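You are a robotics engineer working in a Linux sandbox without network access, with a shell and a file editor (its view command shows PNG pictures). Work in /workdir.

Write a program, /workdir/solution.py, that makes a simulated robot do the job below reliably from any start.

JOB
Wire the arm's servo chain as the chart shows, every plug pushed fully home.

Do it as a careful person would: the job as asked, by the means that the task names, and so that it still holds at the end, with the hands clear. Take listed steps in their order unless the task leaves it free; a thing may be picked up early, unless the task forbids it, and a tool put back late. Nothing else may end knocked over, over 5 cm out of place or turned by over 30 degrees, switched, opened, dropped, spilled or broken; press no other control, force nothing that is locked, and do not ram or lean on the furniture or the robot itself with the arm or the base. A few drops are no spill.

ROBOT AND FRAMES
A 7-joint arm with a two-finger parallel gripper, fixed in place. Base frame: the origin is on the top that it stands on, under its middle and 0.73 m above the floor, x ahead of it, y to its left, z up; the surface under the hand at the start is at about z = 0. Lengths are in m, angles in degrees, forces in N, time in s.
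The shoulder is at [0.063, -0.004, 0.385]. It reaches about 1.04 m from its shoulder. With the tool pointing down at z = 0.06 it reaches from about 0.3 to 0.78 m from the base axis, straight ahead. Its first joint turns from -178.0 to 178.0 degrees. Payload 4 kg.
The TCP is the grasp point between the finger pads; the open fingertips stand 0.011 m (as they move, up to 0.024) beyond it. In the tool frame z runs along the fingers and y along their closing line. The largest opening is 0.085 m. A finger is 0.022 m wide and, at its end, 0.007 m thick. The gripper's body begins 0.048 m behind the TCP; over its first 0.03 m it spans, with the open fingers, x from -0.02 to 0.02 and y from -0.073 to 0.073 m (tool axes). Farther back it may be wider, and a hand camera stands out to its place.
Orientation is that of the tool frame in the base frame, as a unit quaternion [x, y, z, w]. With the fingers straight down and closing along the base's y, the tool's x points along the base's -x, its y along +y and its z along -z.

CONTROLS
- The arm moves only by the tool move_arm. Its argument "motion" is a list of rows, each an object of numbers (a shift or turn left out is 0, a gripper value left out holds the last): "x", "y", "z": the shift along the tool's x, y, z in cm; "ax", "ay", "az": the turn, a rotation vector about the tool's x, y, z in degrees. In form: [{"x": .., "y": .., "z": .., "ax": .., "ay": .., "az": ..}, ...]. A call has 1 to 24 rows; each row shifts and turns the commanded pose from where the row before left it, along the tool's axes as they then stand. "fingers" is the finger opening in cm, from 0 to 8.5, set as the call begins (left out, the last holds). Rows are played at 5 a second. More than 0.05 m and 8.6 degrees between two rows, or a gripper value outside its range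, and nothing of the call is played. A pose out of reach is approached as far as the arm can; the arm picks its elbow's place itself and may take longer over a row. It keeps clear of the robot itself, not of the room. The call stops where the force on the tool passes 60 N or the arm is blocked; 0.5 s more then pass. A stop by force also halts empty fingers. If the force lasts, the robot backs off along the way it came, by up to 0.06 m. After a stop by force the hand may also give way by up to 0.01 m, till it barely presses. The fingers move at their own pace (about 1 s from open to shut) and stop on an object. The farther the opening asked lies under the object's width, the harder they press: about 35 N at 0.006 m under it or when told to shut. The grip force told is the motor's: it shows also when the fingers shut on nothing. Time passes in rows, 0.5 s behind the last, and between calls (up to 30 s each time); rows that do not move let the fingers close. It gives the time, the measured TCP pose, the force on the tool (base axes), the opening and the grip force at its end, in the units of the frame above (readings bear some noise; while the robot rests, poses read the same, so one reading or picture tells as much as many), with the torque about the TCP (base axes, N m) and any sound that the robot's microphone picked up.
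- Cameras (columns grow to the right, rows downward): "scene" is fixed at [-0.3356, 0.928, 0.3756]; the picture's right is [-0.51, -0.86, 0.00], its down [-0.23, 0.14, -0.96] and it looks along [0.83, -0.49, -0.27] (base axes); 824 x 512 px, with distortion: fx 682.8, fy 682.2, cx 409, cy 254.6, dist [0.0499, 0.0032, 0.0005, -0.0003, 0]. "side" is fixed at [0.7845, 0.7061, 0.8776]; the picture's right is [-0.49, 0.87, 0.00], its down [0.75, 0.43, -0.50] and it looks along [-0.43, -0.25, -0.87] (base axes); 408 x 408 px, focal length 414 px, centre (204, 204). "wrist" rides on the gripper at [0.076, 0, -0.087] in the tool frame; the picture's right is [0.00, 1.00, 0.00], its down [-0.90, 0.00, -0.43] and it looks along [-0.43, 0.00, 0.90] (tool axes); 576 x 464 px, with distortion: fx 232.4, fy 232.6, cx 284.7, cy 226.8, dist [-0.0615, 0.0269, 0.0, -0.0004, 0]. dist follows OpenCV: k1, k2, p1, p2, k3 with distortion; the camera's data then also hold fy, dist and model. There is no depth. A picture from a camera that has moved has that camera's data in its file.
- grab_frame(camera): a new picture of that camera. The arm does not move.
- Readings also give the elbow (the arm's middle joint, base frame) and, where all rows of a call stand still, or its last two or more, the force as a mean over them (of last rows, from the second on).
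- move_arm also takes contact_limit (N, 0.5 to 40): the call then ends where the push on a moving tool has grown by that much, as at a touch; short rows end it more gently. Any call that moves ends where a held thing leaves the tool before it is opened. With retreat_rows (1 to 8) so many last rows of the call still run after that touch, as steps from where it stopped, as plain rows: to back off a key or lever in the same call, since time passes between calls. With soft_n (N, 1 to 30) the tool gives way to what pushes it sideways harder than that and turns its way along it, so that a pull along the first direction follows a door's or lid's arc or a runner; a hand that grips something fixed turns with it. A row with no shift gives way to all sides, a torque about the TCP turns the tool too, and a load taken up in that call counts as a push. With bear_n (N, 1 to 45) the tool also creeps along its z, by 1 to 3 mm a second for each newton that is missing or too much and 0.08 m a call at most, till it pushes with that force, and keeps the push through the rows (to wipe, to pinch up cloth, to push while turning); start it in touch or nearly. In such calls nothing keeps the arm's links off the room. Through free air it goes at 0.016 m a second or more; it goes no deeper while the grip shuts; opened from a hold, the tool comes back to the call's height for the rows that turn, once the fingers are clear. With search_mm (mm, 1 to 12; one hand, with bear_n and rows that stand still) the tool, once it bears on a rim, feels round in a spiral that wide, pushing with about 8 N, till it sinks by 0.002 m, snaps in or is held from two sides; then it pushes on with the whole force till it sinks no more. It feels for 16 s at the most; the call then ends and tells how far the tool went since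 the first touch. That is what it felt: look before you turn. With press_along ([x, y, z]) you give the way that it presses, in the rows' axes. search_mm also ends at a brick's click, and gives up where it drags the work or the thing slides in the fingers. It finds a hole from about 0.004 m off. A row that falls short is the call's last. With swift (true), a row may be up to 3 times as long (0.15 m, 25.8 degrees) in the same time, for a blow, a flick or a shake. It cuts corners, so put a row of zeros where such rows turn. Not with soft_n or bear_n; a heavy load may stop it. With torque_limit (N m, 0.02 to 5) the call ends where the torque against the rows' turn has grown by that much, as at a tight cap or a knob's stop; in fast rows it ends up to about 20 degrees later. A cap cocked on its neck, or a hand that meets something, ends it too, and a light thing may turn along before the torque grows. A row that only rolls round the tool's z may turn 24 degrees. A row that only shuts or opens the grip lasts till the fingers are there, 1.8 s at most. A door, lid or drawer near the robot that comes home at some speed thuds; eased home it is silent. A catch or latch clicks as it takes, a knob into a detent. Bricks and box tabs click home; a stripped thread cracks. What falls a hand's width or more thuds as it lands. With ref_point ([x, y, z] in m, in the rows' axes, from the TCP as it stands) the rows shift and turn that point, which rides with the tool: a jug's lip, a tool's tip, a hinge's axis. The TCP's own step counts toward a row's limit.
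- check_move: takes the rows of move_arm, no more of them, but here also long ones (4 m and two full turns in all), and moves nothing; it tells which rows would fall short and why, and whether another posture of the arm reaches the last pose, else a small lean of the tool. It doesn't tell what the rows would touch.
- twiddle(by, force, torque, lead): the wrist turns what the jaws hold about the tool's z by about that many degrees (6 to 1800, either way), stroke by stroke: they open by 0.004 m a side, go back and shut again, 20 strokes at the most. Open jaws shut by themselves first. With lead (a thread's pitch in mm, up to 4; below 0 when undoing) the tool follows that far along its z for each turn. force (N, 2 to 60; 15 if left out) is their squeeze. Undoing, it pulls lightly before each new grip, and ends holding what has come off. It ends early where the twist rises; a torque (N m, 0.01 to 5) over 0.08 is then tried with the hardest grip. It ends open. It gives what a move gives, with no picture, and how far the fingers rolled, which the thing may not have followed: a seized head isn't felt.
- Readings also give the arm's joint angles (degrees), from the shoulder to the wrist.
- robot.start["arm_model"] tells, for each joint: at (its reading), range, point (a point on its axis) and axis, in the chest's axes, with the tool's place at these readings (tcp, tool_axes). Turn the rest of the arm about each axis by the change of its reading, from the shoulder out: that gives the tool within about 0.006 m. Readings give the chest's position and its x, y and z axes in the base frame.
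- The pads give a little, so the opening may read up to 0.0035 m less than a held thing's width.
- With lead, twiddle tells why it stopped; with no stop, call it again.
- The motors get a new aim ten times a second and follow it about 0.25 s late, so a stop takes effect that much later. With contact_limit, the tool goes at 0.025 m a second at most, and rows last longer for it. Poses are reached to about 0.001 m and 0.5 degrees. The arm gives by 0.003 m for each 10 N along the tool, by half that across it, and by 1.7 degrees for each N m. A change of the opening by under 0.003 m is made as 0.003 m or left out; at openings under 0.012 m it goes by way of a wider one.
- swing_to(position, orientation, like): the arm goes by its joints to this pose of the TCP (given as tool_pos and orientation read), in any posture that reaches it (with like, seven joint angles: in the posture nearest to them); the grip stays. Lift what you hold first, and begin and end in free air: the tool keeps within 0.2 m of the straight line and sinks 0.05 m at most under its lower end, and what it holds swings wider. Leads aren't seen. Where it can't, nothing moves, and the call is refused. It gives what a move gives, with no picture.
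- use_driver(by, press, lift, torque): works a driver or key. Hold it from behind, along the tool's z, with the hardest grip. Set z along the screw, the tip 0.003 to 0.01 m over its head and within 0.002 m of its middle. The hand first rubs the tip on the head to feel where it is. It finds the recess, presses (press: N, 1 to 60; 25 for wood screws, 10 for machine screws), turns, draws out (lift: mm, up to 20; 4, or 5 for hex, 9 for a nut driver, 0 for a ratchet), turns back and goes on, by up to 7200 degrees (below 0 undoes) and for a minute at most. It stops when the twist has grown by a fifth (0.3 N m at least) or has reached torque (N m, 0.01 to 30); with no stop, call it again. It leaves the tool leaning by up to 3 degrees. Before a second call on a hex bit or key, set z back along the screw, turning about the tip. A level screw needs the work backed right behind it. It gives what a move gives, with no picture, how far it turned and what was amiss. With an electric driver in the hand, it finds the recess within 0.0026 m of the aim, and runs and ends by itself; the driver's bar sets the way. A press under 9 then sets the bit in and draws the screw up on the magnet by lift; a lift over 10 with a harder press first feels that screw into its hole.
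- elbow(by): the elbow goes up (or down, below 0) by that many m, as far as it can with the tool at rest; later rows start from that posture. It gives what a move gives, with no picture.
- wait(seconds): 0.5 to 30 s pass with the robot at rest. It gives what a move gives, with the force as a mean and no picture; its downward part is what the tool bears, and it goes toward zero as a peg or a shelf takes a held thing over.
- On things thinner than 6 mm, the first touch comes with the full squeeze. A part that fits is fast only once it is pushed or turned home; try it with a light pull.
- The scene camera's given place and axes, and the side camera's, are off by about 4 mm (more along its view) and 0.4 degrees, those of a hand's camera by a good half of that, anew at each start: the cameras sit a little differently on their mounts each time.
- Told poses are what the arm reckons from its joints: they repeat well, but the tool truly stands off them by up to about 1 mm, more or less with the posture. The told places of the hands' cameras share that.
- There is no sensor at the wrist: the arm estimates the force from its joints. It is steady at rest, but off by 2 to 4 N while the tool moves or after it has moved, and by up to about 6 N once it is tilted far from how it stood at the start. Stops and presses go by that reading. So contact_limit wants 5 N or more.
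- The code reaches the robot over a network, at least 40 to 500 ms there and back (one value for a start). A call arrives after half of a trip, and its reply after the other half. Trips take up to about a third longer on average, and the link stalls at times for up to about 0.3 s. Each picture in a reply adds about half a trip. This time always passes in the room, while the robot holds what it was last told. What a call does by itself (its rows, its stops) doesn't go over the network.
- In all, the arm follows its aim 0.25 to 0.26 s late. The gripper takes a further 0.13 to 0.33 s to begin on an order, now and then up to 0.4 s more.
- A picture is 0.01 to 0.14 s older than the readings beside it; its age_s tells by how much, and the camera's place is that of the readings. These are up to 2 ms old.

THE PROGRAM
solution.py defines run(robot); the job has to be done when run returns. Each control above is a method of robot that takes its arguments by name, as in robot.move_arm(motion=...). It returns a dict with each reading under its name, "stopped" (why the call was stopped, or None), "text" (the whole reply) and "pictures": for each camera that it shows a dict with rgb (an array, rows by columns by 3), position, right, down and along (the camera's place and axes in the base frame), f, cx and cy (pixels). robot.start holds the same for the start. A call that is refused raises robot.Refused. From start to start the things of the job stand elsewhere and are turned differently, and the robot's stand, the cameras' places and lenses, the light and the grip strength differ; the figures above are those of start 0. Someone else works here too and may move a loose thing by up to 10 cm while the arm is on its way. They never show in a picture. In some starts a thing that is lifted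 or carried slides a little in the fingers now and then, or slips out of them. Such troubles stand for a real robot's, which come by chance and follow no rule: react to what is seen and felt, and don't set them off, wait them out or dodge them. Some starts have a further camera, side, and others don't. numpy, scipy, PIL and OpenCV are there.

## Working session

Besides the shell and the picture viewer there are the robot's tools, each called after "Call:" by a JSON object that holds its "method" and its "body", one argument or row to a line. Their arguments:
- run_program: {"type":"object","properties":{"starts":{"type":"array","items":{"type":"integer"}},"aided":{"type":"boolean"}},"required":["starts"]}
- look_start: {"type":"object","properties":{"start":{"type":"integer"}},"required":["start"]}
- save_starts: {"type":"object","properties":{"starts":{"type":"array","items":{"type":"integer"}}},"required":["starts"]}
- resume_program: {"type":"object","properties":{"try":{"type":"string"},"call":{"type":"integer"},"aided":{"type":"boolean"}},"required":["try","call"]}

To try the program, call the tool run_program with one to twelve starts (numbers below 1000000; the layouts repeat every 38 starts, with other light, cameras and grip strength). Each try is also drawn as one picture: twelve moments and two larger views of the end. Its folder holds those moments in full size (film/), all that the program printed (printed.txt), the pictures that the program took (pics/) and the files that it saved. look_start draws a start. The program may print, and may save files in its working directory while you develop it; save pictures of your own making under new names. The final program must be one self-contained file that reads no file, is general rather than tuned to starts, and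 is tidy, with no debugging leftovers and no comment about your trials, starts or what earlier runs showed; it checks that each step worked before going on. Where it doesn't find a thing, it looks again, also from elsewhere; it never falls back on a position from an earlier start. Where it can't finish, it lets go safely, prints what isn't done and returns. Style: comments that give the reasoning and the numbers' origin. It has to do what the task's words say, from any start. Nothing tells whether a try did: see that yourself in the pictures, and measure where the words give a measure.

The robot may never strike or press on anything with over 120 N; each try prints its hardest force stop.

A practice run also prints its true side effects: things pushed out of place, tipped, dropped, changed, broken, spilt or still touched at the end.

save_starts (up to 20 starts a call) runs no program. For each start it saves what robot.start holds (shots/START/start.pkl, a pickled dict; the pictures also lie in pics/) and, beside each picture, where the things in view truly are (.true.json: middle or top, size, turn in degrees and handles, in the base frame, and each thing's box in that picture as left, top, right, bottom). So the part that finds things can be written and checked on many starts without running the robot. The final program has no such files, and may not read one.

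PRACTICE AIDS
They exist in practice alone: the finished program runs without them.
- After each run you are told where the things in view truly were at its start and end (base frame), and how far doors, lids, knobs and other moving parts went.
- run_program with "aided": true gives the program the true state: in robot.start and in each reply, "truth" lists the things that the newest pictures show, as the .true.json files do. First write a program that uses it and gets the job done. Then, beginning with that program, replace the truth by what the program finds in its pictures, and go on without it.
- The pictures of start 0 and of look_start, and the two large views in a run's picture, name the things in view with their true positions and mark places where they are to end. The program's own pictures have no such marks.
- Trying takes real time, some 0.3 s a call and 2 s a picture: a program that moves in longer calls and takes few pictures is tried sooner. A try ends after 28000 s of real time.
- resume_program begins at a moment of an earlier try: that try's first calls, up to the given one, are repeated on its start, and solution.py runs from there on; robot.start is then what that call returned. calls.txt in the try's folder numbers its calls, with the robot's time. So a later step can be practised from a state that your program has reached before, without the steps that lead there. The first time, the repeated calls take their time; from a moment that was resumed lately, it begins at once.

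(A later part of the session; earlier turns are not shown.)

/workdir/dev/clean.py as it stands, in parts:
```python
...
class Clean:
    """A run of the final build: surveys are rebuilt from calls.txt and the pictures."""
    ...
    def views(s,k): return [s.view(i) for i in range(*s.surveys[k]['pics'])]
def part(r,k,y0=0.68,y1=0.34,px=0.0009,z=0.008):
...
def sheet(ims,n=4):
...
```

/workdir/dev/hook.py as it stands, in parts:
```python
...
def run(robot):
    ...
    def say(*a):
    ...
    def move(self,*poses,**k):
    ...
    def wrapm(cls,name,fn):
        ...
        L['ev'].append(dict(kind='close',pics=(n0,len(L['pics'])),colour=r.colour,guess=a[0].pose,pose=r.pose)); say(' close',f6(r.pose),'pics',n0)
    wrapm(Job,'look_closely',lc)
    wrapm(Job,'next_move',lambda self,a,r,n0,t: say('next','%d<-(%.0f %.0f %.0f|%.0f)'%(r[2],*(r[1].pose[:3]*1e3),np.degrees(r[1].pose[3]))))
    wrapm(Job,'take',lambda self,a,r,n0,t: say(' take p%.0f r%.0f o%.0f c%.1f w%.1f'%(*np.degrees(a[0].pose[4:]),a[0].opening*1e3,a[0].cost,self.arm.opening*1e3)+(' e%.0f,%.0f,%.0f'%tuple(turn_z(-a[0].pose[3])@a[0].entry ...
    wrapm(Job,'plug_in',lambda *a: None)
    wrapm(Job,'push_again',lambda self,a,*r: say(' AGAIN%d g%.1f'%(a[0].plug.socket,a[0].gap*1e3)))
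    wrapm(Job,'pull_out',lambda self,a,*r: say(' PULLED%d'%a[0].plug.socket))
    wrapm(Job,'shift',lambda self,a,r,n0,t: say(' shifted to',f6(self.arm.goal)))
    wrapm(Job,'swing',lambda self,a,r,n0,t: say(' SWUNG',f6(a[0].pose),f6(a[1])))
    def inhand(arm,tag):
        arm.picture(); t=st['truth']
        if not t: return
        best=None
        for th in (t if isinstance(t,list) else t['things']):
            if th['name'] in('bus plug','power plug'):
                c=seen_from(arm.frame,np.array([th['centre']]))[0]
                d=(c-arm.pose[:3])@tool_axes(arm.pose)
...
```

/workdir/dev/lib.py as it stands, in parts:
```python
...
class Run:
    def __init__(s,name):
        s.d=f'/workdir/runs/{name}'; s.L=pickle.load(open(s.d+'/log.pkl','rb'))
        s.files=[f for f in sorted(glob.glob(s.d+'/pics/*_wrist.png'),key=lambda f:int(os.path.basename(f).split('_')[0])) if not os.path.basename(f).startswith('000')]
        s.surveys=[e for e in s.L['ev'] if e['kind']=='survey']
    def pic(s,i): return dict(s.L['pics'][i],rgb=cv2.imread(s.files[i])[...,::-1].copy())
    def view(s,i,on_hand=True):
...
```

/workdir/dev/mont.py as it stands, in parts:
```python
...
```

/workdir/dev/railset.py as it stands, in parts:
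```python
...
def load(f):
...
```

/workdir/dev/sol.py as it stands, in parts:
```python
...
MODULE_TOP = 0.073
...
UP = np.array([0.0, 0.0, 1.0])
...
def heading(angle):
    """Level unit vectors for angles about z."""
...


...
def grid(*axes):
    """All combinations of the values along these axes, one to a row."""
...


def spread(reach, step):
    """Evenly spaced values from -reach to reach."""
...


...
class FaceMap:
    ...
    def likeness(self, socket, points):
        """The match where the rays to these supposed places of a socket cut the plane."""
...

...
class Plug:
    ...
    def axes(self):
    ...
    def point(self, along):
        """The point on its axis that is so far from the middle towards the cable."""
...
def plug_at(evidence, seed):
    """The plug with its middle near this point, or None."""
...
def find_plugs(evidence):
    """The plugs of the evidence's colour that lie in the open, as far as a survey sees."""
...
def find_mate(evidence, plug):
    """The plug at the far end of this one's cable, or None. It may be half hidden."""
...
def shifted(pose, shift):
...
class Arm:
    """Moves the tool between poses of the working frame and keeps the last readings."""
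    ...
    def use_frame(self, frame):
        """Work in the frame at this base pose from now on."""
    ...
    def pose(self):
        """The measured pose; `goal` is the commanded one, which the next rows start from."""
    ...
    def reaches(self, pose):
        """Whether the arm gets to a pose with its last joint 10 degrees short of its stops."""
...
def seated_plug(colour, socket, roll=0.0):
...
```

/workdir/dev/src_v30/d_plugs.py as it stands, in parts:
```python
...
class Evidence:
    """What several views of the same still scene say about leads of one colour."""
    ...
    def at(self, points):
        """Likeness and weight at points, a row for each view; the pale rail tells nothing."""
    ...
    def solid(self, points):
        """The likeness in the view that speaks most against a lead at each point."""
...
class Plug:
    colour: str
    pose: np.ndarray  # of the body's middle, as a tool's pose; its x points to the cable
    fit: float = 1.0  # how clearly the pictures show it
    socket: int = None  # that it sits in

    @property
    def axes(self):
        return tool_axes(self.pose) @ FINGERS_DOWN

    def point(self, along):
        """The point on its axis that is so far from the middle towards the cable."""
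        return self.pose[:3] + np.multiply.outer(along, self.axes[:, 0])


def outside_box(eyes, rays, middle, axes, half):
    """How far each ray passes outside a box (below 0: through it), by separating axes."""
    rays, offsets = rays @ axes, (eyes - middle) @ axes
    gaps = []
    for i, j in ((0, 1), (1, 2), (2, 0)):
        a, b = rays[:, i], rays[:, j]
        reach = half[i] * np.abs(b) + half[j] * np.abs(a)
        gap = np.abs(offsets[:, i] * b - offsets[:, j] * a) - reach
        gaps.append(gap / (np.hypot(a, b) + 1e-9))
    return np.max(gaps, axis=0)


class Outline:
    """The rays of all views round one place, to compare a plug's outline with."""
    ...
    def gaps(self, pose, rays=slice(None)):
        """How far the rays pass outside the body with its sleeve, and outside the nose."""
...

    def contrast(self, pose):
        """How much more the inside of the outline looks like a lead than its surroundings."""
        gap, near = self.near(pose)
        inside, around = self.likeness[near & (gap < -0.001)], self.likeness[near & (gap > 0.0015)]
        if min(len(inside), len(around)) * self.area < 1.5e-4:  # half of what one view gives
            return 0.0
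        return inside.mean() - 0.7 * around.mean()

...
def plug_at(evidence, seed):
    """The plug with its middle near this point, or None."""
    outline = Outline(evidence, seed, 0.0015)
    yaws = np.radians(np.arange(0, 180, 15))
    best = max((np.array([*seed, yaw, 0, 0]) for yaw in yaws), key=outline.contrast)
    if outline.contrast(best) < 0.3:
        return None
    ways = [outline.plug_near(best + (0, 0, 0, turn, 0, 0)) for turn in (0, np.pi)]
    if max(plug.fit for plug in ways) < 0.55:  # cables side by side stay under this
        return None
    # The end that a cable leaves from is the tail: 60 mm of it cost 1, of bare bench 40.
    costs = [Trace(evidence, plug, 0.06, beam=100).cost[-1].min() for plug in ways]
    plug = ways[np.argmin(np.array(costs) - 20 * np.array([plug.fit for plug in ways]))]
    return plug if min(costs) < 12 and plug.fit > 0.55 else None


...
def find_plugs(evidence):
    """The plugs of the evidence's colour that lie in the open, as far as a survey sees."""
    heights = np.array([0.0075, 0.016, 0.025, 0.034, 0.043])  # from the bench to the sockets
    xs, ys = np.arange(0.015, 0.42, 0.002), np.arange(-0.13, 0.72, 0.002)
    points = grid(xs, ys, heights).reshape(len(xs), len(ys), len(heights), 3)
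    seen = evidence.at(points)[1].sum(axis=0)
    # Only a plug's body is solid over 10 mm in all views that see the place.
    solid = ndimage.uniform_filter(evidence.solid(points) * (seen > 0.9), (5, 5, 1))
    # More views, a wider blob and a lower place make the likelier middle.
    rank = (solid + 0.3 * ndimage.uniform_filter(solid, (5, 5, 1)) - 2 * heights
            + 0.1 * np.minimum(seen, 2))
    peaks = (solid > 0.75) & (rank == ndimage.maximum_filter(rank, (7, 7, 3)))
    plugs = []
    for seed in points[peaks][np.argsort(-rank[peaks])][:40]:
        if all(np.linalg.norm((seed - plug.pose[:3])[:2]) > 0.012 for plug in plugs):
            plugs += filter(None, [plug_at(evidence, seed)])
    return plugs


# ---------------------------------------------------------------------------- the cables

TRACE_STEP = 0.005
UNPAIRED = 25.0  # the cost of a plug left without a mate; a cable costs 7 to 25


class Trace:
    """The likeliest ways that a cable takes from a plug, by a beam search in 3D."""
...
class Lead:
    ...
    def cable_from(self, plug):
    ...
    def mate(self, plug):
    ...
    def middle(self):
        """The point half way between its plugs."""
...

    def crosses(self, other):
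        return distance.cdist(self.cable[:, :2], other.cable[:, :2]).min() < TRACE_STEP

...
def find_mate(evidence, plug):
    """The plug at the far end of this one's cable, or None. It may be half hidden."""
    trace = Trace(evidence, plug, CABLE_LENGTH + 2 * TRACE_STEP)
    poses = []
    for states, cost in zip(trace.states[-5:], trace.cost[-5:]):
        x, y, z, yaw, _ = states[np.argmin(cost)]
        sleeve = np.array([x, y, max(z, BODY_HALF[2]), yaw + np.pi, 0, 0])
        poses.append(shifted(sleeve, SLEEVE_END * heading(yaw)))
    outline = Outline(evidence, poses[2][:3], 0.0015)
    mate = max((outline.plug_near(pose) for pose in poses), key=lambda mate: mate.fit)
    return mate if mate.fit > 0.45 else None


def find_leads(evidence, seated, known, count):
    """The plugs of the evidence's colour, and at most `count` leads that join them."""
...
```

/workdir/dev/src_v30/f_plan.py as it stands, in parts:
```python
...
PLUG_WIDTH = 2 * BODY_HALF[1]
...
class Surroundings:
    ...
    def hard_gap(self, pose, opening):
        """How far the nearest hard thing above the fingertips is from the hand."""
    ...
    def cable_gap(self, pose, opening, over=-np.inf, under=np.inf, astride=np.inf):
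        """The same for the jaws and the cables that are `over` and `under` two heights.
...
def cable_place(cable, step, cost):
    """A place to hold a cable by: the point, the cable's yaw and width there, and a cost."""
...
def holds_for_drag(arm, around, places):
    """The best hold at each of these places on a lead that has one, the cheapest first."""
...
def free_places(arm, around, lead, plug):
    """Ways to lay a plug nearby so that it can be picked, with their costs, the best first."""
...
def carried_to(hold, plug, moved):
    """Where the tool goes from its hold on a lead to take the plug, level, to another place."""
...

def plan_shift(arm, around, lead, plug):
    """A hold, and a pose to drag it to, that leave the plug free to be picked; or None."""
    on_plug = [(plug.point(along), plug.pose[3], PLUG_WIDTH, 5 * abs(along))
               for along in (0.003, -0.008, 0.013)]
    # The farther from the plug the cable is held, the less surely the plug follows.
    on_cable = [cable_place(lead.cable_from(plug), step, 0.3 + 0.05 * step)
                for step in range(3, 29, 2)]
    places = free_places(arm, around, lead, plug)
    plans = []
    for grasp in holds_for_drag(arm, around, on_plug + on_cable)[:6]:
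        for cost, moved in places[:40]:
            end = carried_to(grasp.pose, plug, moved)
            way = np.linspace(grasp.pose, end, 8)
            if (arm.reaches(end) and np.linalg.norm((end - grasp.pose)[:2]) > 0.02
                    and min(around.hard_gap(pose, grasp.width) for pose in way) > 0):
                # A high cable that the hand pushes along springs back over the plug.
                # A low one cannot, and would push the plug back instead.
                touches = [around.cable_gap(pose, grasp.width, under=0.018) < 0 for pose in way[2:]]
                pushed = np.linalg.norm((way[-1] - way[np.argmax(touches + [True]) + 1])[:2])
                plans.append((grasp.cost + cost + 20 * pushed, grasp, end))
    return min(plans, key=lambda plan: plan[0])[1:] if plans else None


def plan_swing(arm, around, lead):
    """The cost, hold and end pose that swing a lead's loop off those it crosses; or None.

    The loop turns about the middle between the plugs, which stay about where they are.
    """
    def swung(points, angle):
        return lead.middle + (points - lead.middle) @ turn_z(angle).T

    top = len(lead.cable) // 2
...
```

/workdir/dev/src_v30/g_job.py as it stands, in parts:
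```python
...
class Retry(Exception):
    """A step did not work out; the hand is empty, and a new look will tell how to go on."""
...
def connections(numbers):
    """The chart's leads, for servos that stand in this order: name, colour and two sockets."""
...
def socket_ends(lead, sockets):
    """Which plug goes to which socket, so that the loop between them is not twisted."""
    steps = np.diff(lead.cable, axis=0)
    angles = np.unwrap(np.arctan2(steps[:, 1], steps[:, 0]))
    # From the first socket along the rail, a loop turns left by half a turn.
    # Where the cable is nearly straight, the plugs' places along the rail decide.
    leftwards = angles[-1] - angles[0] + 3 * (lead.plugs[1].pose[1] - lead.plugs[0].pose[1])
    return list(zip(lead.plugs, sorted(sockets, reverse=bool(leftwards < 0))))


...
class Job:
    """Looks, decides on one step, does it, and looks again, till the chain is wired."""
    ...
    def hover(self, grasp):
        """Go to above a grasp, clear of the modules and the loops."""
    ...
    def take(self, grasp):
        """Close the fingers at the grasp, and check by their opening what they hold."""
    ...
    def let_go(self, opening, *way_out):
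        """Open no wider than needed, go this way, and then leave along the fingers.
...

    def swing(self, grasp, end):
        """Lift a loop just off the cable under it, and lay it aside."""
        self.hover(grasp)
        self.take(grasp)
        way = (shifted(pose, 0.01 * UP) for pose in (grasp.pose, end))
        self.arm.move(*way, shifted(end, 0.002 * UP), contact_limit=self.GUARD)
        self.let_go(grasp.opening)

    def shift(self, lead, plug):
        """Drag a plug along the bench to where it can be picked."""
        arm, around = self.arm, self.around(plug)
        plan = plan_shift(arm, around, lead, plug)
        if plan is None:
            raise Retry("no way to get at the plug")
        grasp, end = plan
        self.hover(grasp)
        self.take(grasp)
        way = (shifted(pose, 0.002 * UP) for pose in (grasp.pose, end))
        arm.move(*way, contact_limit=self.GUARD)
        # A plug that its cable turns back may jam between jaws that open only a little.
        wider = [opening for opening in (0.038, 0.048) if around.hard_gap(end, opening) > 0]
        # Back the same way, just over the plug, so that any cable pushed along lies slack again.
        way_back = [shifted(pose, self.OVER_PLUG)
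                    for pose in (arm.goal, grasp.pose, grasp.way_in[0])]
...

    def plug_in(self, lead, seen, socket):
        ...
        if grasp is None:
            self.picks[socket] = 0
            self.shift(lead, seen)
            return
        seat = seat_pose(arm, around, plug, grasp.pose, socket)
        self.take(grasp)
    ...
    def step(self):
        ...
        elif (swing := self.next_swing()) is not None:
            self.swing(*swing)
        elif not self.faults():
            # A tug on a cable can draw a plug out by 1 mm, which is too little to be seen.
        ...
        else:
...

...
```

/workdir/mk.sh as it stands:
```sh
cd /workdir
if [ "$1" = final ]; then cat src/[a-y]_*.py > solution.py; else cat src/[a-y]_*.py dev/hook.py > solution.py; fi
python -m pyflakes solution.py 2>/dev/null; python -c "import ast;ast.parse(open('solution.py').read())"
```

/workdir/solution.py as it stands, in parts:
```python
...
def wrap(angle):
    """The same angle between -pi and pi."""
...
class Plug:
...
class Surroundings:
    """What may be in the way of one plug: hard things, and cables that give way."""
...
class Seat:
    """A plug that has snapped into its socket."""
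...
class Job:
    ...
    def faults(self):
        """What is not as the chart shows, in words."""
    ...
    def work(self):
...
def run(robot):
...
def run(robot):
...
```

```bash
cd /workdir && python - <<'E'
import re
p='src/d_plugs.py'; s=open(p).read()
s=s.replace('''    def contrast(self, pose):
        """How much more the inside of the outline looks like a lead than its surroundings."""
''','''    def filled(self, pose):
        """How much the inside of the outline looks like a lead."""
        return self.likeness[self.gaps(pose)[0] < -0.001].mean()

    def contrast(self, pose):
        """How much more the inside of the outline looks like a lead than its surroundings."""
''')
s=s.replace('''    if max(plug.fit for plug in ways) < 0.55:  # cables side by side stay under this
        return None
''','''    # Cables side by side fit by less, or leave holes: a plug fills 0.85 or more of its outline.
    if not any(plug.fit > 0.55 and outline.filled(plug.pose) > 0.8 for plug in ways):
        return None
''')
s=s.replace('''    def crosses(self, other):
''','''    @property
    def turning(self):
        """The angle by which the cable turns left from the first plug to the second."""
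        steps = np.diff(self.cable, axis=0)
        angles = np.unwrap(np.arctan2(steps[:, 1], steps[:, 0]))
        return angles[-1] - angles[0]

    def beside_mate(self, plug, place):
        """How far a place lies beside the plug's mate, towards the plug's half of the loop."""
        x, y, _ = self.cable[len(self.cable) // 2] - self.middle
        turning = self.turning if plug is self.plugs[0] else -self.turning
        side = heading(np.arctan2(y, x) - np.copysign(np.pi / 2, turning))
        return (place - self.mate(plug).pose[:3]) @ side

    @property
    def twisted(self):
        """Whether the loop's halves cross, so that each plug lies on the other's side."""
        first = self.plugs[0]
        return abs(self.turning) > np.radians(150) and self.beside_mate(first, first.pose[:3]) < 0

    def crosses(self, other):
''')
open(p,'w').write(s)
p='src/g_job.py'; s=open(p).read()
s=s.replace('''    steps = np.diff(lead.cable, axis=0)
    angles = np.unwrap(np.arctan2(steps[:, 1], steps[:, 0]))
''','')
s=s.replace("leftwards = angles[-1] - angles[0] + 3 *","leftwards = lead.turning + 3 *")
open(p,'w').write(s)
E
cd dev && cat > t54.py <<'E'
from clean import *
jobs=[('034_start149',k) for k in (0,8,9,10,11,13,14,17)]+[('035_start149',k) for k in range(9,18)]
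R={'034_start149':Clean('034_start149'),'035_start149':Run('035_start149')}
res={}
for name,k in jobs[int(sys.argv[1])::2]:
    vs=R[name].views(k)[:5]
    seated=[seated_plug('white',s) for s in (2,3,4,5,6,7)] if k>=8 else []
    ev=Evidence(vs,'white'); pl,leads=find_leads(ev,seated,[],4)
    res[name,k]=(pl,leads)
    for l in leads:
      if l.middle[1]>0.44:
        a,b=sorted(l.plugs,key=lambda p:-p.pose[3]); out=[]
        for lo,hi in((4,16),(4,24)):
            z=[]
            for p in(a,b):
                c=l.cable_from(p)[lo:hi]
                cloud=c[:,None]+grid(spread(0.003,0.001),spread(0.003,0.001),spread(0.007,0.001))
                w=ev.solid(cloud)**2
                z.append((c[:,2].mean(),(w*cloud[...,2]).sum()/w.sum()))
            out.append('%.1f/%.1f'%tuple(1e3*(np.array(z[0])-z[1])))
        print(name[:3],k,len(pl),len(leads),round(l.cost),np.round(a.pose[:2]*1e3),np.round(b.pose[:2]*1e3),'tw',l.twisted,'%.0f %.0f'%(np.degrees(l.turning),1e3*l.beside_mate(a,a.pose[:3])),out)
pickle.dump(res,open('t54_%s.pkl'%sys.argv[1],'wb'))
E
python -c "import lib"; (python t54.py 0 > o0.txt & sleep 3; python t54.py 1 > o1.txt; wait); cat o0.txt o1.txt | sort -k1,1 -k2,2n
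```

```text
034 0 8 4 31 [100. 532.] [115. 564.] tw False 157 36 ['14.9/16.6', '21.2/24.5']
034 8 8 4 33 [100. 531.] [115. 565.] tw True 197 -36 ['15.2/14.6', '19.8/21.7']
034 9 8 4 41 [ 62. 545.] [ 69. 578.] tw True 204 -34 ['15.1/19.3', '22.9/26.0']
034 14 8 4 8 [105. 453.] [107. 474.] tw True 220 -20 ['-3.3/-0.7', '-2.1/-0.5']
034 17 8 4 8 [155. 452.] [151. 474.] tw True 212 -16 ['1.6/2.2', '1.0/1.3']
035 9 8 4 35 [107. 539.] [115. 564.] tw True -200 -26 ['13.6/13.8', '16.9/16.5']
035 12 8 4 39 [110. 534.] [119. 546.] tw True -191 -15 ['3.6/5.4', '2.3/3.2']
035 13 8 4 34 [109. 535.] [119. 548.] tw True -193 -16 ['12.0/13.2', '16.5/18.0']
035 14 9 4 33 [110. 536.] [120. 549.] tw False 177 16 ['6.4/9.1', '9.4/12.1']
035 16 8 4 12 [102. 545.] [113. 558.] tw True -181 -17 ['13.9/12.7', '21.3/22.5']
```

```bash
cd /workdir/dev && cat > t55.py <<'E'
from clean import *
jobs=[('034_start149',k) for k in (10,11,13,14)]+[('035_start149',k) for k in (10,11,15,17)]
R={'034_start149':Clean('034_start149'),'035_start149':Run('035_start149')}
f=lambda p:'(%.0f %.0f %.0f|%.0f) %.2f'%(*(p.pose[:3]*1e3),np.degrees(p.pose[3]),p.fit) if p else None
for name,k in jobs[int(sys.argv[1])::2]:
    ev=Evidence(R[name].views(k)[:5],'white')
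    pl=[p for p in find_plugs(ev) if p.pose[1]>0.42 and p.pose[0]>0.04]
    print(name[:3],k,[f(p) for p in pl],'mate',[f(find_mate(ev,p)) for p in pl])
    p=pl[0]
    for side in(-1,1):
        for al in (-0.006,0.0,0.006):
            seed=p.point(al)+side*0.018*p.axes[:,1]
            s=ev.solid(seed+grid(spread(0.004,0.002),spread(0.004,0.002),[0])).mean()
            if s>0.6: print('     ',side,al,'%.2f'%s,f(plug_at(ev,seed)))
E
(python t55.py 0 > o0.txt & sleep 3; python t55.py 1 > o1.txt; wait); cat o0.txt o1.txt
```

```text
034 10 ['(104 484 8|-5) 0.61', '(110 494 8|-66) 0.61', '(108 488 11|-32) 0.62', '(106 492 8|-29) 0.66'] mate ['(98 484 8|-17) 0.69', '(104 504 8|-48) 0.72', '(98 484 8|-18) 0.69', '(104 504 8|-48) 0.72']
      1 -0.006 0.95 (104 504 8|-47) 0.72
      1 0.0 1.00 (105 504 8|-49) 0.71
      1 0.006 0.99 (108 498 7|-61) 0.58
034 13 ['(102 458 8|-78) 0.64', '(102 458 8|-80) 0.63', '(103 461 8|-93) 0.61'] mate ['(99 467 8|-61) 0.74', '(99 467 8|-61) 0.74', '(100 466 8|-60) 0.75']
      -1 -0.006 0.63 (83 451 8|-25) 0.72
      -1 0.0 0.99 (83 451 8|-25) 0.73
      -1 0.006 1.00 (84 450 8|-25) 0.73
035 10 ['(110 534 8|-14) 0.74'] mate ['(142 511 77|171) 0.63']
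      1 -0.006 0.72 None
      1 0.0 0.98 (120 549 8|-24) 0.66
      1 0.006 0.97 (120 549 8|-24) 0.65
035 15 ['(110 535 8|-9) 0.72', '(247 507 8|163) 0.66'] mate [None, None]
      1 -0.006 0.75 (118 549 8|-10) 0.66
      1 0.0 0.98 (119 549 8|-11) 0.68
      1 0.006 0.98 (119 549 8|-10) 0.68
034 11 ['(111 462 8|-86) 0.62', '(99 452 8|-17) 0.63', '(106 459 8|-48) 0.69'] mate ['(109 472 8|-65) 0.76', '(109 472 8|-65) 0.76', '(95 453 8|-25) 0.73']
      -1 0.0 0.90 (94 454 8|-26) 0.72
      -1 0.006 1.00 (94 453 8|-26) 0.73
034 14 ['(105 453 8|-3) 0.70'] mate ['(107 474 8|-42) 0.72']
      1 -0.006 0.65 None
      1 0.0 0.96 (108 474 8|-43) 0.71
      1 0.006 1.00 (113 467 8|-62) 0.60
035 11 ['(110 534 8|-15) 0.74'] mate ['(169 478 129|174) 0.75']
      1 -0.006 0.83 None
      1 0.0 0.98 (120 550 8|-25) 0.67
      1 0.006 0.97 (120 550 8|-26) 0.66
035 17 ['(101 511 8|115) 0.75', '(83 507 8|-72) 0.71'] mate [None, '(101 510 8|-64) 0.75']
      1 -0.006 1.00 (84 506 8|-72) 0.70
      1 0.0 1.00 (83 507 8|-72) 0.70
      1 0.006 1.00 (83 507 8|-72) 0.72
```

```bash
cd /workdir && python - <<'E'
p='src/d_plugs.py'; s=open(p).read()
s=s.replace('''            plugs += filter(None, [plug_at(evidence, seed)])
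    return plugs
''','''            plugs += filter(None, [plug_at(evidence, seed)])
    # Two plugs that touch make one blob. Each is found from beside the other.
    patch = grid(spread(0.004, 0.002), spread(0.004, 0.002), [0.0])
    for _ in range(2):
        seeds = [plug.pose[:3] + side * plug.axes[:, 1]
                 for plug in distinct(plugs) for side in (-0.018, 0.018)]
        plugs += filter(None, (plug_at(evidence, seed) for seed in seeds
                               if evidence.at(seed + patch)[1].any()
                               and evidence.solid(seed + patch).mean() > 0.85))
    return plugs
''')
s=s.replace("    return mate if mate.fit > 0.45 else None","    return mate if mate.fit > 0.45 and mate.pose[2] < MODULE_TOP else None")
open(p,'w').write(s)
E
cd dev; python -c "import lib"; (python t54.py 0 > o0.txt & sleep 3; python t54.py 1 > o1.txt; wait); cat o0.txt o1.txt | sort -k1,1 -k2,2n
```

```text
034 0 8 4 31 [100. 532.] [115. 564.] tw False 157 36 ['14.9/16.6', '21.2/24.5']
034 8 8 4 33 [100. 531.] [115. 565.] tw True 197 -36 ['15.2/14.6', '19.8/21.7']
034 9 8 4 41 [ 62. 545.] [ 69. 578.] tw True 204 -34 ['15.1/19.3', '22.9/26.0']
034 11 8 4 16 [ 94. 454.] [111. 462.] tw False 148 18 ['-4.4/-4.0', '-3.2/-3.0']
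034 13 8 4 10 [ 83. 451.] [102. 458.] tw False 155 18 ['-1.1/-2.1', '-0.7/-1.2']
034 14 8 4 8 [105. 453.] [108. 474.] tw True 220 -20 ['-1.3/0.1', '-0.8/-0.1']
034 17 8 4 8 [155. 452.] [151. 474.] tw True -207 -15 ['1.7/2.2', '1.0/1.0']
035 9 8 4 35 [107. 539.] [115. 564.] tw True -200 -26 ['13.6/13.8', '16.9/16.5']
035 10 8 4 34 [110. 534.] [120. 549.] tw False 169 18 ['2.8/3.9', '1.4/1.9']
035 11 8 4 39 [110. 534.] [120. 550.] tw True -190 -18 ['3.0/4.4', '2.1/2.6']
035 12 8 4 35 [110. 534.] [119. 547.] tw False 177 16 ['5.3/5.7', '3.5/3.2']
035 13 8 4 31 [110. 535.] [119. 548.] tw True -191 -15 ['10.0/11.5', '16.0/16.9']
035 14 9 4 33 [110. 536.] [120. 549.] tw False 177 16 ['6.4/9.1', '9.4/12.1']
035 15 8 4 30 [110. 535.] [119. 549.] tw True -172 -15 ['3.8/6.3', '-1.0/-2.1']
035 16 8 4 11 [102. 545.] [113. 558.] tw True -181 -17 ['15.3/14.2', '22.1/21.6']
```

```bash
cd /workdir && python - <<'E'
p='src/d_plugs.py'; s=open(p).read()
a=s.index("    # Two plugs that touch make one blob. Each"); b=s.index("    return plugs\n",a)
s=s[:a]+'''    # Two plugs that touch make one blob with one peak, and fit by under 0.8 each.
    # So what no clear plug accounts for on the bench is tried every 6 mm.
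    for seed in points[::3, ::3, 0][solid[::3, ::3, 0] > 0.93][:60]:
        if all(np.linalg.norm(seed - plug.pose[:3]) > (0.014 if plug.fit > 0.8 else 0.004)
               for plug in plugs):
            plugs += filter(None, [plug_at(evidence, seed)])
'''+s[b:]
open(p,'w').write(s)
E
cd dev; sed -i 's/(0,8,9,10,11,13,14,17)\]/(0,8,9,10,11,12,13,14,15,16,17,18,19,20,21,22)]/' t54.py; python -c "import lib"; time (python t54.py 0 > o0.txt & sleep 3; python t54.py 1 > o1.txt; wait); cat o0.txt o1.txt | sort -k1,1 -k2,2n
```

```text
034 0 8 4 31 [100. 532.] [115. 564.] tw False 157 36 ['14.9/16.6', '21.2/24.5']
034 8 8 4 33 [100. 531.] [115. 565.] tw True 197 -36 ['15.2/14.6', '19.8/21.7']
034 9 8 4 41 [ 62. 545.] [ 69. 578.] tw True 204 -34 ['15.1/19.3', '22.9/26.0']
034 10 8 4 8 [ 98. 484.] [104. 504.] tw True 212 -20 ['1.5/0.7', '1.3/0.8']
034 11 8 4 7 [ 94. 453.] [109. 472.] tw True 220 -23 ['1.2/1.9', '2.2/1.9']
034 12 8 4 7 [ 58. 514.] [ 73. 535.] tw True 224 -26 ['2.4/2.6', '2.8/2.4']
034 13 8 4 7 [ 83. 451.] [ 99. 467.] tw False -151 23 ['-2.3/-2.8', '-2.3/-1.9']
034 14 8 4 8 [105. 453.] [107. 475.] tw True 214 -19 ['1.4/1.0', '0.8/0.6']
034 15 8 4 8 [ 58. 519.] [ 66. 540.] tw True 228 -23 ['1.0/1.2', '0.8/1.1']
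034 16 8 4 8 [ 80. 453.] [ 89. 474.] tw True 226 -23 ['2.4/3.0', '3.1/2.7']
034 17 8 4 8 [156. 452.] [151. 474.] tw True 207 -15 ['0.8/1.5', '0.5/0.8']
034 18 8 4 8 [ 94. 501.] [104. 522.] tw True 229 -23 ['1.2/3.0', '0.8/2.0']
034 19 8 4 8 [102. 438.] [116. 457.] tw True 223 -24 ['0.3/3.4', '0.1/2.5']
034 20 8 4 8 [ 57. 491.] [ 85. 505.] tw True -223 -26 ['2.8/4.9', '3.8/4.2']
034 22 8 4 8 [ 65. 470.] [ 89. 485.] tw True -239 -24 ['4.8/3.7', '4.0/3.0']
035 9 8 4 35 [107. 539.] [116. 563.] tw True -200 -26 ['14.8/14.8', '17.8/18.0']
035 10 8 4 34 [110. 534.] [120. 549.] tw False 167 18 ['1.3/2.2', '1.0/1.3']
035 11 8 4 36 [110. 534.] [120. 550.] tw False 162 18 ['4.8/6.1', '5.1/5.2']
035 12 8 4 37 [110. 534.] [119. 548.] tw False 170 16 ['1.7/2.4', '3.2/3.9']
035 13 8 4 26 [109. 535.] [119. 548.] tw False 167 15 ['8.0/9.9', '15.3/18.2']
035 14 9 4 33 [110. 536.] [120. 549.] tw False 177 16 ['6.4/9.1', '9.4/12.1']
035 15 9 4 32 [110. 535.] [119. 549.] tw True -188 -15 ['4.5/6.7', '2.7/2.1']
035 16 8 4 12 [102. 545.] [113. 558.] tw False 172 17 ['14.5/14.2', '23.5/24.2']
real	7m25.704s
user	14m28.415s
sys	0m3.332s
```

```bash
cd /workdir && python - <<'E'
p='src/f_plan.py'; s=open(p).read()
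a=s.index("def plan_shift("); b=s.index("def plan_swing(")
s=s[:a]+'''def plan_shift(arm, around, lead, plug, places, lift=0.0):
    """A hold, and a pose to move it to, that lay the plug on one of the places; or None."""
    on_plug = [(plug.point(along), plug.pose[3], PLUG_WIDTH, 5 * abs(along))
               for along in (0.003, -0.008, 0.013)]
    # The farther from the plug the cable is held, the less surely the plug follows.
    on_cable = [cable_place(lead.cable_from(plug), step, 0.3 + 0.05 * step)
                for step in range(3, 29, 2)]
    plans = []
    for grasp in holds_for_drag(arm, around, on_plug + on_cable)[:6]:
        for cost, moved in places[:40]:
            end = carried_to(grasp.pose, plug, moved)
            way = np.linspace(shifted(grasp.pose, lift * UP), shifted(end, lift * UP), 8)
            if (arm.reaches(end) and np.linalg.norm((end - grasp.pose)[:2]) > 0.02
                    and min(around.hard_gap(pose, grasp.width) for pose in [*way, end]) > 0):
                # A high cable that the hand pushes along springs back over the plug.
                # A low one cannot, and would push the plug back instead.
                touches = [around.cable_gap(pose, grasp.width, under=0.018) < 0 for pose in way[2:]]
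                pushed = np.linalg.norm((way[-1] - way[np.argmax(touches + [True]) + 1])[:2])
                plans.append((grasp.cost + cost + 20 * pushed, grasp, end))
    return min(plans, key=lambda plan: plan[0])[1:] if plans else None


'''+s[b:]
open(p,'w').write(s)
p='src/g_job.py'; s=open(p).read()
a=s.index("    def swing(self"); b=s.index("        if plan is None:\n            raise Retry(\"no way")
s=s[:a]+'''    def lay_aside(self, grasp, end, lift):
        """Lift a part of a lead over what lies under or beside it, and lay it down at the end."""
        self.hover(grasp)
        self.take(grasp)
        way = (shifted(pose, lift * UP) for pose in (grasp.pose, end))
        self.arm.move(*way, shifted(end, 0.002 * UP), contact_limit=self.GUARD)
        self.let_go(grasp.opening)

    def untwist(self, lead):
        """Lift the upper plug of a twisted loop over the other; False if there is no way.

        Dragging does not part these two: the loop's spring keeps them hooked together.
        """
        plug = max(lead.plugs, key=lambda plug: lead.cable_from(plug)[4:20, 2].mean())
        around, lift = self.around(plug), 0.03  # a plug's height, and as much for its droop
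        places = [(cost, moved) for cost, moved in free_places(self.arm, around, lead, plug)
                  if lead.beside_mate(plug, moved.pose[:3]) > 0.04]
        plan = plan_shift(self.arm, around, lead, plug, places, lift)
        if plan is not None:
            self.lay_aside(*plan, lift)
        return plan is not None

    def shift(self, lead, plug):
        """Drag a plug along the bench to where it can be picked."""
        arm, around = self.arm, self.around(plug)
        plan = plan_shift(arm, around, lead, plug, free_places(arm, around, lead, plug))
'''+s[b:]
s=s.replace('''            self.picks[socket] = 0
            self.shift(lead, seen)
''','''            self.picks[socket] = 0
            if lead.sockets or not lead.twisted or not self.untwist(lead):
                self.shift(lead, seen)
''')
s=s.replace("            self.swing(*swing)\n","            self.lay_aside(*swing, lift=0.01)  # just off the cable under it\n")
open(p,'w').write(s)
p='dev/hook.py'; s=open(p).read()
s=s.replace("wrapm(Job,'swing',lambda self,a,r,n0,t: say(' SWUNG',f6(a[0].pose),f6(a[1])))","wrapm(Job,'lay_aside',lambda self,a,r,n0,t: say(' SWUNG',f6(a[0].pose),f6(a[1])))\n    wrapm(Job,'untwist',lambda self,a,r,n0,t: say(' UNTWIST',r))")
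open(p,'w').write(s)
E
cd dev && cat > t56.py <<'E'
from clean import *
r=Clean('034_start149')
res={**pickle.load(open('t54_0.pkl','rb')),**pickle.load(open('t54_1.pkl','rb'))}
d=[p for p in glob.glob('../shots/*/start.pkl') if int(p.split('/')[2])%38==35][0]
class R: start=pickle.load(open(d,'rb'))
arm=Arm(R); arm.use_frame(r.frame); arm.goal[3]=0
f6=lambda p:'(%.0f %.0f %.0f|%.0f %.0f %.0f)'%(*(np.array(p[:3])*1e3),*np.degrees(p[3:6]))
for key in sorted(res):
    pl,leads=res[key]
    for l in leads:
        if l.middle[1]>0.44 and l.twisted:
            j=Job(arm,connections([2,1,3,4])); j.plugs,j.leads=pl,leads
            j.lay_aside=lambda g,e,lift: print(key,[f6(p.pose) for p in l.plugs],'hold',f6(g.pose),'w%.0f o%.0f c%.1f'%(g.width*1e3,g.opening*1e3,g.cost),np.round(g.entry*1e3),'->',f6(e))
            if not j.untwist(l): print(key,'no way')
E
python t56.py
```

```text
('034_start149', 8) no way
('034_start149', 9) no way
('034_start149', 10) ['(104 504 8|-48 0 0)', '(98 484 8|-16 0 0)'] hold (85 480 33|9 -15 15) w16 o43 c1.3 [0. 0. 0.] -> (70 570 33|9 -15 15)
('034_start149', 11) no way
('034_start149', 12) ['(73 535 8|-54 0 0)', '(58 514 8|-11 0 0)'] hold (56 506 33|14 -15 15) w16 o43 c1.2 [0. 0. 0.] -> (116 551 33|14 -15 15)
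('034_start149', 14) ['(107 475 8|-43 0 0)', '(105 453 8|-3 0 0)'] hold (91 448 33|-3 -15 15) w16 o44 c0.9 [0. 0. 0.] -> (61 538 33|-3 -15 15)
('034_start149', 15) no way
('034_start149', 16) ['(89 474 8|-51 0 0)', '(80 453 8|-5 0 0)'] hold (66 452 28|20 -15 0) w16 o43 c1.1 [0. 0. 0.] -> (66 542 28|20 -15 0)
('034_start149', 17) ['(151 474 8|-42 0 0)', '(156 452 8|-8 0 0)'] hold (170 442 33|-33 15 15) w16 o43 c1.3 [0. 0. 0.] -> (140 532 33|-33 15 15)
('034_start149', 18) ['(104 522 8|-48 0 0)', '(94 501 8|1 0 0)'] hold (85 496 33|1 -30 15) w16 o44 c1.2 [0. 0. 0.] -> (145 541 33|1 -30 15)
('034_start149', 19) ['(116 457 8|-53 0 0)', '(102 438 8|-10 0 0)'] hold (94 439 28|15 0 0) w16 o43 c0.8 [0. 0. 0.] -> (79 529 28|15 0 0)
('034_start149', 20) ['(57 491 8|-5 0 0)', '(85 505 8|-56 0 0)'] hold (49 492 28|-5 0 0) w16 o32 c0.0 [0. 0. 0.] -> (49 566 28|0 0 0)
('034_start149', 22) ['(65 470 8|-1 0 0)', '(89 485 8|-53 0 0)'] hold (57 470 28|-1 0 0) w16 o25 c0.1 [0. 0. 0.] -> (57 545 28|0 0 0)
('035_start149', 9) ['(107 539 8|2 0 0)', '(116 563 8|-18 0 0)'] hold (93 532 31|2 -15 15) w16 o32 c0.8 [0. 0. 0.] -> (183 577 31|2 -15 15)
('035_start149', 15) ['(110 535 8|-9 0 0)', '(119 549 8|-10 0 0)'] hold (92 529 33|16 -30 15) w16 o43 c1.5 [0. 0. 0.] -> (152 574 33|16 -30 15)
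```

```bash
cd /workdir/dev && cat >> t56.py <<'E'
print()
for k in (11,15,8,9):
    pl,leads=res['034_start149',k]; l=[l for l in leads if l.middle[1]>0.44][0]
    plug = max(l.plugs, key=lambda plug: l.cable_from(plug)[4:20, 2].mean())
    ar=Surroundings(pl,leads,plug); P=[(c,m) for c,m in free_places(arm,ar,l,plug) if l.beside_mate(plug,m.pose[:3])>0.04]
    on_plug = [(plug.point(along), plug.pose[3], PLUG_WIDTH, 5 * abs(along)) for along in (0.003, -0.008, 0.013)]
    on_cable = [cable_place(l.cable_from(plug), step, 0.3 + 0.05 * step) for step in range(3, 29, 2)]
    H=holds_for_drag(arm,ar,on_plug+on_cable)
    print(k,f6(plug.pose),len(P),[f6(m.pose) for c,m in P[:3]],[(f6(h.pose),round(h.cost,1),round(h.width*1e3)) for h in H[:4]])
E
python t56.py | tail -4
cat > mkres2.py <<'E'
# usage: mkres2.py CLEANRUN DEVRUN sockets body.py -> solution.py that restores these seats
from clean import *
import subprocess
c=Clean(sys.argv[1]); r=Run(sys.argv[2]); e=r.surveys[-1]
state=dict(frame=c.frame.tolist(),mount=c.mount.tolist(),chart=e['chart'],seats={int(k):(col,q.tolist(),e['holds'][k].tolist()) for k,(col,q) in e['seated'].items() if str(k) in sys.argv[3]})
subprocess.run(['sh','/workdir/mk.sh'])
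body=open(sys.argv[4]).read() if len(sys.argv)>4 else 'def body(job,arm,say): job.work()\n'
open('/workdir/solution.py','a').write('\nSTATE=%r\n'%state+body+'''
def EXPERIMENT(env):
    global _run
    def _r(robot):
        arm=Arm(robot); arm.use_frame(STATE['frame']); arm.mount=np.array(STATE['mount']); arm.goal[3]=wrap(arm.goal[3])
        job=Job(arm,STATE['chart'])
        for k,(c,q,h) in STATE['seats'].items(): job.seats[k]=Seat(Plug(c,np.array(q),socket=k),np.array(h))
        body(job,arm,env['say']); print(job.faults())
    _run=_r
''')
E
cat > b_last.py <<'E'
def body(job,arm,say):
    job.disturbed=lambda: []
    job.work()
E
python mkres2.py 034_start149 035_start149 01234567 b_last.py
```

```text
11 (94 453 8|-25 0 0) 75 ['(154 483 8|-25 0 0)', '(169 468 8|-25 0 0)', '(154 483 8|-13 0 0)'] [('(169 411 28|-32 0 0)', np.float64(1.0), 4), ('(178 406 28|-32 0 0)', np.float64(1.0), 4), ('(186 400 29|-34 0 0)', np.float64(1.2), 4), ('(161 416 28|-32 0 0)', np.float64(1.2), 4)]
15 (58 519 8|2 0 0) 27 ['(118 564 8|2 0 0)', '(118 564 8|1 0 0)', '(118 564 8|0 0 0)'] [('(133 512 28|-12 0 0)', np.float64(0.9), 4), ('(50 518 28|27 0 0)', np.float64(0.9), 16), ('(143 510 28|-10 0 0)', np.float64(1.0), 4), ('(104 518 28|-10 0 0)', np.float64(1.2), 4)]
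8 (100 531 8|-11 0 0) 3 ['(190 576 8|-11 0 0)', '(190 576 8|-5 0 0)', '(190 576 8|0 0 0)'] [('(93 533 28|-11 0 0)', np.float64(0.1), 16), ('(103 531 28|-11 0 0)', np.float64(0.4), 16), ('(113 529 28|-11 0 0)', np.float64(0.6), 16), ('(133 519 31|-23 0 8)', np.float64(0.7), 4)]
9 (62 545 8|-7 0 0) 3 ['(152 590 8|-7 0 0)', '(152 590 8|-4 0 0)', '(152 590 8|0 0 0)'] [('(54 546 28|-7 0 0)', np.float64(0.4), 16), ('(115 531 35|-23 0 0)', np.float64(0.6), 4), ('(123 528 39|-21 0 0)', np.float64(0.8), 4), ('(65 541 28|-7 0 8)', np.float64(0.8), 16)]
```

Call:
{"method": "resume_program", "body": {
  "try": "034_start149",
  "call": 281,
  "aided": false
}}

```text
start 149: the program ran to its end; ended at 884 s after 101 calls; force stops 0; side effects: none; picture: runs/036_start149/film.png
truly, at the start (base frame, m): power lead middle [0.663, 0.091, 0.003]; power plug middle [0.586, 0.018, 0.008], turned 120.0 degrees; power plug middle [0.562, 0.06, 0.008], turned 120.0 degrees; bus lead middle [0.572, 0.092, 0.003]; bus plug middle [0.471, 0.064, 0.008], turned 55.0 degrees; bus plug middle [0.499, 0.103, 0.008], turned 55.0 degrees; bus lead middle [0.565, 0.235, 0.003]; bus plug middle [0.459, 0.216, 0.008], turned 87.0 degrees; bus plug middle [0.461, 0.264, 0.008], turned 87.0 degrees; bus lead middle [0.582, 0.469, 0.004]; bus plug middle [0.49, 0.418, 0.008], turned 104.0 degrees; bus plug middle [0.473, 0.462, 0.008], turned 106.0 degrees; bus lead middle [0.613, 0.51, 0.018]; bus plug middle [0.513, 0.537, 0.009], turned -12.0 degrees; bus plug middle [0.528, 0.572, 0.008], turned 141.0 degrees; target cube middle [0.557, -0.19, 0.016], turned 87.0 degrees
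truly, at the end (base frame, m): power lead middle [0.527, 0.049, 0.022]; power plug middle [0.427, 0.005, 0.042], turned 90.0 degrees; power plug middle [0.427, 0.093, 0.042], turned 90.0 degrees; bus lead middle [0.512, 0.235, 0.023]; bus plug middle [0.425, 0.127, 0.042], turned 90.0 degrees; bus plug middle [0.426, 0.303, 0.042], turned 90.0 degrees; bus lead middle [0.523, 0.26, 0.021]; bus plug middle [0.426, 0.201, 0.042], turned 90.0 degrees; bus plug middle [0.425, 0.337, 0.042], turned 90.0 degrees; bus lead middle [0.521, 0.319, 0.024]; bus plug middle [0.425, 0.235, 0.042], turned 90.0 degrees; bus plug middle [0.425, 0.405, 0.042], turned 90.0 degrees; bus lead middle [0.528, 0.473, 0.023]; bus plug middle [0.425, 0.439, 0.042], turned 90.0 degrees; bus plug middle [0.425, 0.507, 0.042], turned 90.0 degrees; target cube middle [0.381, -0.19, 0.016], turned 105.0 degrees
[]
```

```bash
cd /workdir && grep -v '   mv' runs/036_start149/trace.txt | cut -c1-130; cd dev; python - <<'E'
from clean import *
r=Run('036_start149')
sheet([part(r,k) for k in range(len(r.surveys))])
E
```

```text
 655.4 survey 0 pics 0 5 cpu 20 q3=11 costs [7, 8, 8, 8, 11] [[3, 6], [4, 7], [2, 5], [0, 1]] gaps 3:0.0 6:1.0 5:1.0 2:2.0 1:0.8 0
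 655.4 next 8<-(105 504 8|-48)
 655.4  UNTWIST False
 688.4  take p0 r0 o13 c1.1 w3.1
 704.8  shifted to (165.7 431.1 190.2|-55 0 0)
 715.2 survey 1 pics 5 10 cpu 22 q3=7 costs [7, 8, 8, 8, 11] [[4, 7], [3, 6], [2, 5], [0, 1]] gaps 3:0.0 6:1.2 5:1.2 2:1.5 1:0.0 0
 715.2 next 9<-(114 426 8|-32)
 749.2  take p0 r0 o20 c1.2 w2.9
 763.7  SWUNG (153.2 401.7 28.5|-32 0 0) (228.2 416.7 28.5|-32 0 0)
 763.7  UNTWIST True
 774.1 survey 2 pics 10 15 cpu 11 q3=10 costs [8, 8, 8, 8, 11] [[4, 7], [3, 6], [2, 5], [0, 1]] gaps 3:0.0 6:0.0 5:0.5 2:2.0 1:0.0
 774.1 next 9<-(185 447 8|-44)
 790.3  close (185.2 448.2 7.5|-44 0 0) pics 15
 797.8  take p0 r0 o32 c0.0 w16.1
 813.1  home
 831.0 survey 3 pics 18 23 cpu 12 q3=5 costs [7, 7, 8, 8, 11] [[3, 6], [4, 7], [9], [2, 5], [0, 1]] gaps 3:0.0 6:1.0 5:0.8 2:1.8 1
 831.0 next 8<-(58 429 8|21)
 848.8  close (58.4 429.7 7.5|21 0 0) pics 23
 856.8  take p0 r0 o26 c0.1 w16.1
 867.5  home
 884.2 survey 4 pics 26 31 cpu 12 q3=6 costs [7, 8, 8, 8, 10] [[3, 6], [2, 5], [4, 7], [8, 9], [0, 1]] gaps 3:0.2 6:0.5 5:0.0 2:1.
```

View /workdir/m.png

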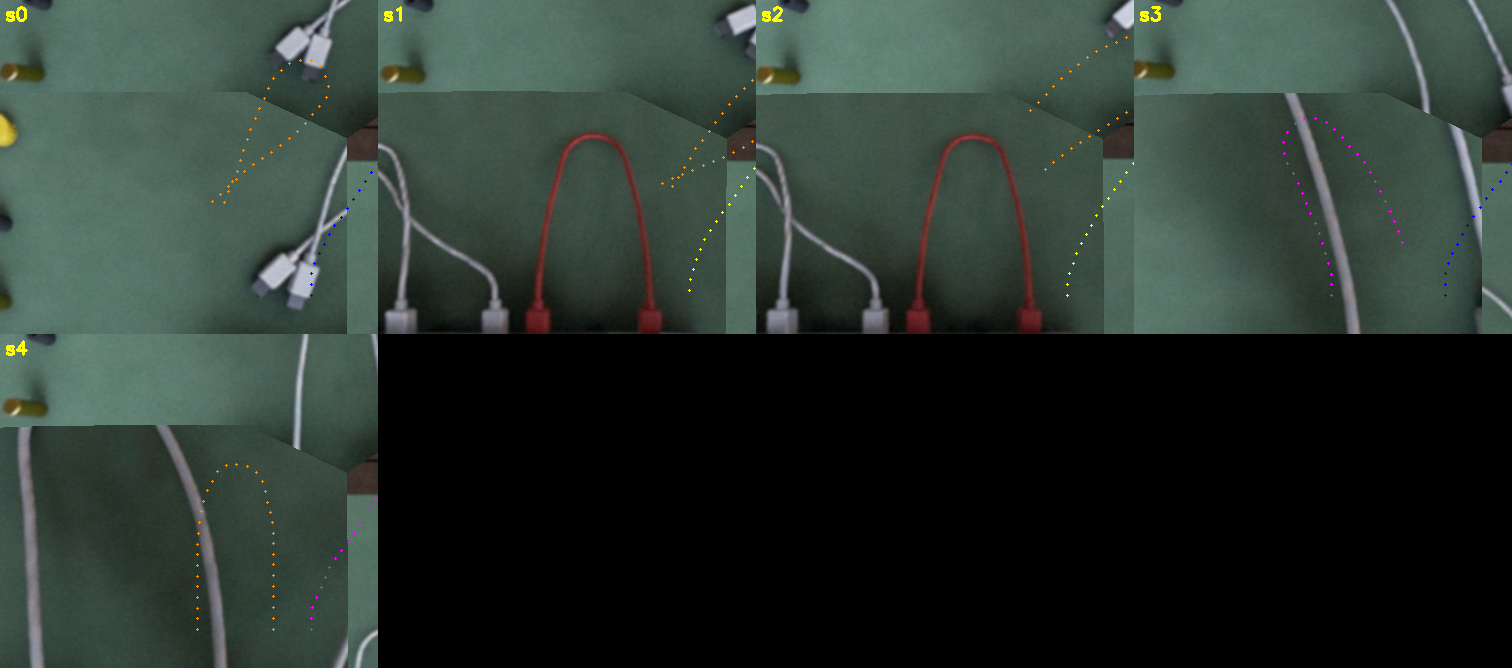

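```bash
cd /workdir && ls runs/036_start149/pics | head -4; ls runs/036_start149/pics | grep -c png; python - <<'E'
p='dev/lib.py'; s=open(p).read()
s=s.replace("        s.surveys=[e for e in s.L['ev'] if e['kind']=='survey']\n","        s.files=s.files[len(s.files)-len(s.L['pics']):]\n        s.surveys=[e for e in s.L['ev'] if e['kind']=='survey']\n")
open(p,'w').write(s)
E
```

```text
322_wrist.json
322_wrist.png
324_wrist.json
324_wrist.png
32
```

Call:
{"method": "resume_program", "body": {
  "try": "034_start149",
  "call": 231,
  "aided": false
}}

```text
start 149: the program ran to its end; ended at 834 s after 140 calls; force stops 0; side effects: none; picture: runs/037_start149/film.png
truly, at the start (base frame, m): power lead middle [0.663, 0.091, 0.003]; power plug middle [0.586, 0.018, 0.008], turned 120.0 degrees; power plug middle [0.562, 0.06, 0.008], turned 120.0 degrees; bus lead middle [0.572, 0.092, 0.003]; bus plug middle [0.471, 0.064, 0.008], turned 55.0 degrees; bus plug middle [0.499, 0.103, 0.008], turned 55.0 degrees; bus lead middle [0.565, 0.235, 0.003]; bus plug middle [0.459, 0.216, 0.008], turned 87.0 degrees; bus plug middle [0.461, 0.264, 0.008], turned 87.0 degrees; bus lead middle [0.582, 0.469, 0.004]; bus plug middle [0.49, 0.418, 0.008], turned 104.0 degrees; bus plug middle [0.473, 0.462, 0.008], turned 106.0 degrees; bus lead middle [0.613, 0.51, 0.018]; bus plug middle [0.513, 0.537, 0.009], turned -12.0 degrees; bus plug middle [0.528, 0.572, 0.008], turned 141.0 degrees; target cube middle [0.557, -0.19, 0.016], turned 87.0 degrees
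truly, at the end (base frame, m): power lead middle [0.527, 0.049, 0.022]; power plug middle [0.427, 0.005, 0.042], turned 90.0 degrees; power plug middle [0.427, 0.093, 0.042], turned 90.0 degrees; bus lead middle [0.512, 0.235, 0.023]; bus plug middle [0.425, 0.127, 0.042], turned 90.0 degrees; bus plug middle [0.426, 0.303, 0.042], turned 90.0 degrees; bus lead middle [0.523, 0.26, 0.021]; bus plug middle [0.425, 0.201, 0.042], turned 90.0 degrees; bus plug middle [0.425, 0.337, 0.042], turned 90.0 degrees; bus lead middle [0.521, 0.32, 0.024]; bus plug middle [0.425, 0.235, 0.042], turned 90.0 degrees; bus plug middle [0.425, 0.405, 0.042], turned 90.0 degrees; bus lead middle [0.528, 0.473, 0.023]; bus plug middle [0.425, 0.439, 0.042], turned 90.0 degrees; bus plug middle [0.425, 0.507, 0.042], turned 90.0 degrees; target cube middle [0.381, -0.19, 0.016], turned 105.0 degrees
Looking again: the plug lay on its side.
[]
```

Call:
{"method": "resume_program", "body": {
  "try": "034_start149",
  "call": 377,
  "aided": false
}}

```text
start 149: the program ran to its end; ended at 1102 s after 82 calls; force stops 0; side effects: none; picture: runs/038_start149/film.png
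truly, at the start (base frame, m): power lead middle [0.663, 0.091, 0.003]; power plug middle [0.586, 0.018, 0.008], turned 120.0 degrees; power plug middle [0.562, 0.06, 0.008], turned 120.0 degrees; bus lead middle [0.572, 0.092, 0.003]; bus plug middle [0.471, 0.064, 0.008], turned 55.0 degrees; bus plug middle [0.499, 0.103, 0.008], turned 55.0 degrees; bus lead middle [0.565, 0.235, 0.003]; bus plug middle [0.459, 0.216, 0.008], turned 87.0 degrees; bus plug middle [0.461, 0.264, 0.008], turned 87.0 degrees; bus lead middle [0.582, 0.469, 0.004]; bus plug middle [0.49, 0.418, 0.008], turned 104.0 degrees; bus plug middle [0.473, 0.462, 0.008], turned 106.0 degrees; bus lead middle [0.613, 0.51, 0.018]; bus plug middle [0.513, 0.537, 0.009], turned -12.0 degrees; bus plug middle [0.528, 0.572, 0.008], turned 141.0 degrees; target cube middle [0.557, -0.19, 0.016], turned 87.0 degrees
truly, at the end (base frame, m): power lead middle [0.527, 0.049, 0.022]; power plug middle [0.427, 0.005, 0.042], turned 90.0 degrees; power plug middle [0.427, 0.093, 0.042], turned 90.0 degrees; bus lead middle [0.512, 0.235, 0.023]; bus plug middle [0.425, 0.127, 0.042], turned 90.0 degrees; bus plug middle [0.426, 0.303, 0.042], turned 90.0 degrees; bus lead middle [0.523, 0.26, 0.021]; bus plug middle [0.426, 0.201, 0.042], turned 90.0 degrees; bus plug middle [0.425, 0.337, 0.042], turned 90.0 degrees; bus lead middle [0.521, 0.319, 0.024]; bus plug middle [0.425, 0.235, 0.042], turned 90.0 degrees; bus plug middle [0.425, 0.405, 0.042], turned 90.0 degrees; bus lead middle [0.528, 0.472, 0.023]; bus plug middle [0.425, 0.439, 0.042], turned 90.0 degrees; bus plug middle [0.425, 0.507, 0.042], turned 90.0 degrees; target cube middle [0.381, -0.19, 0.016], turned 105.0 degrees
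[]
```

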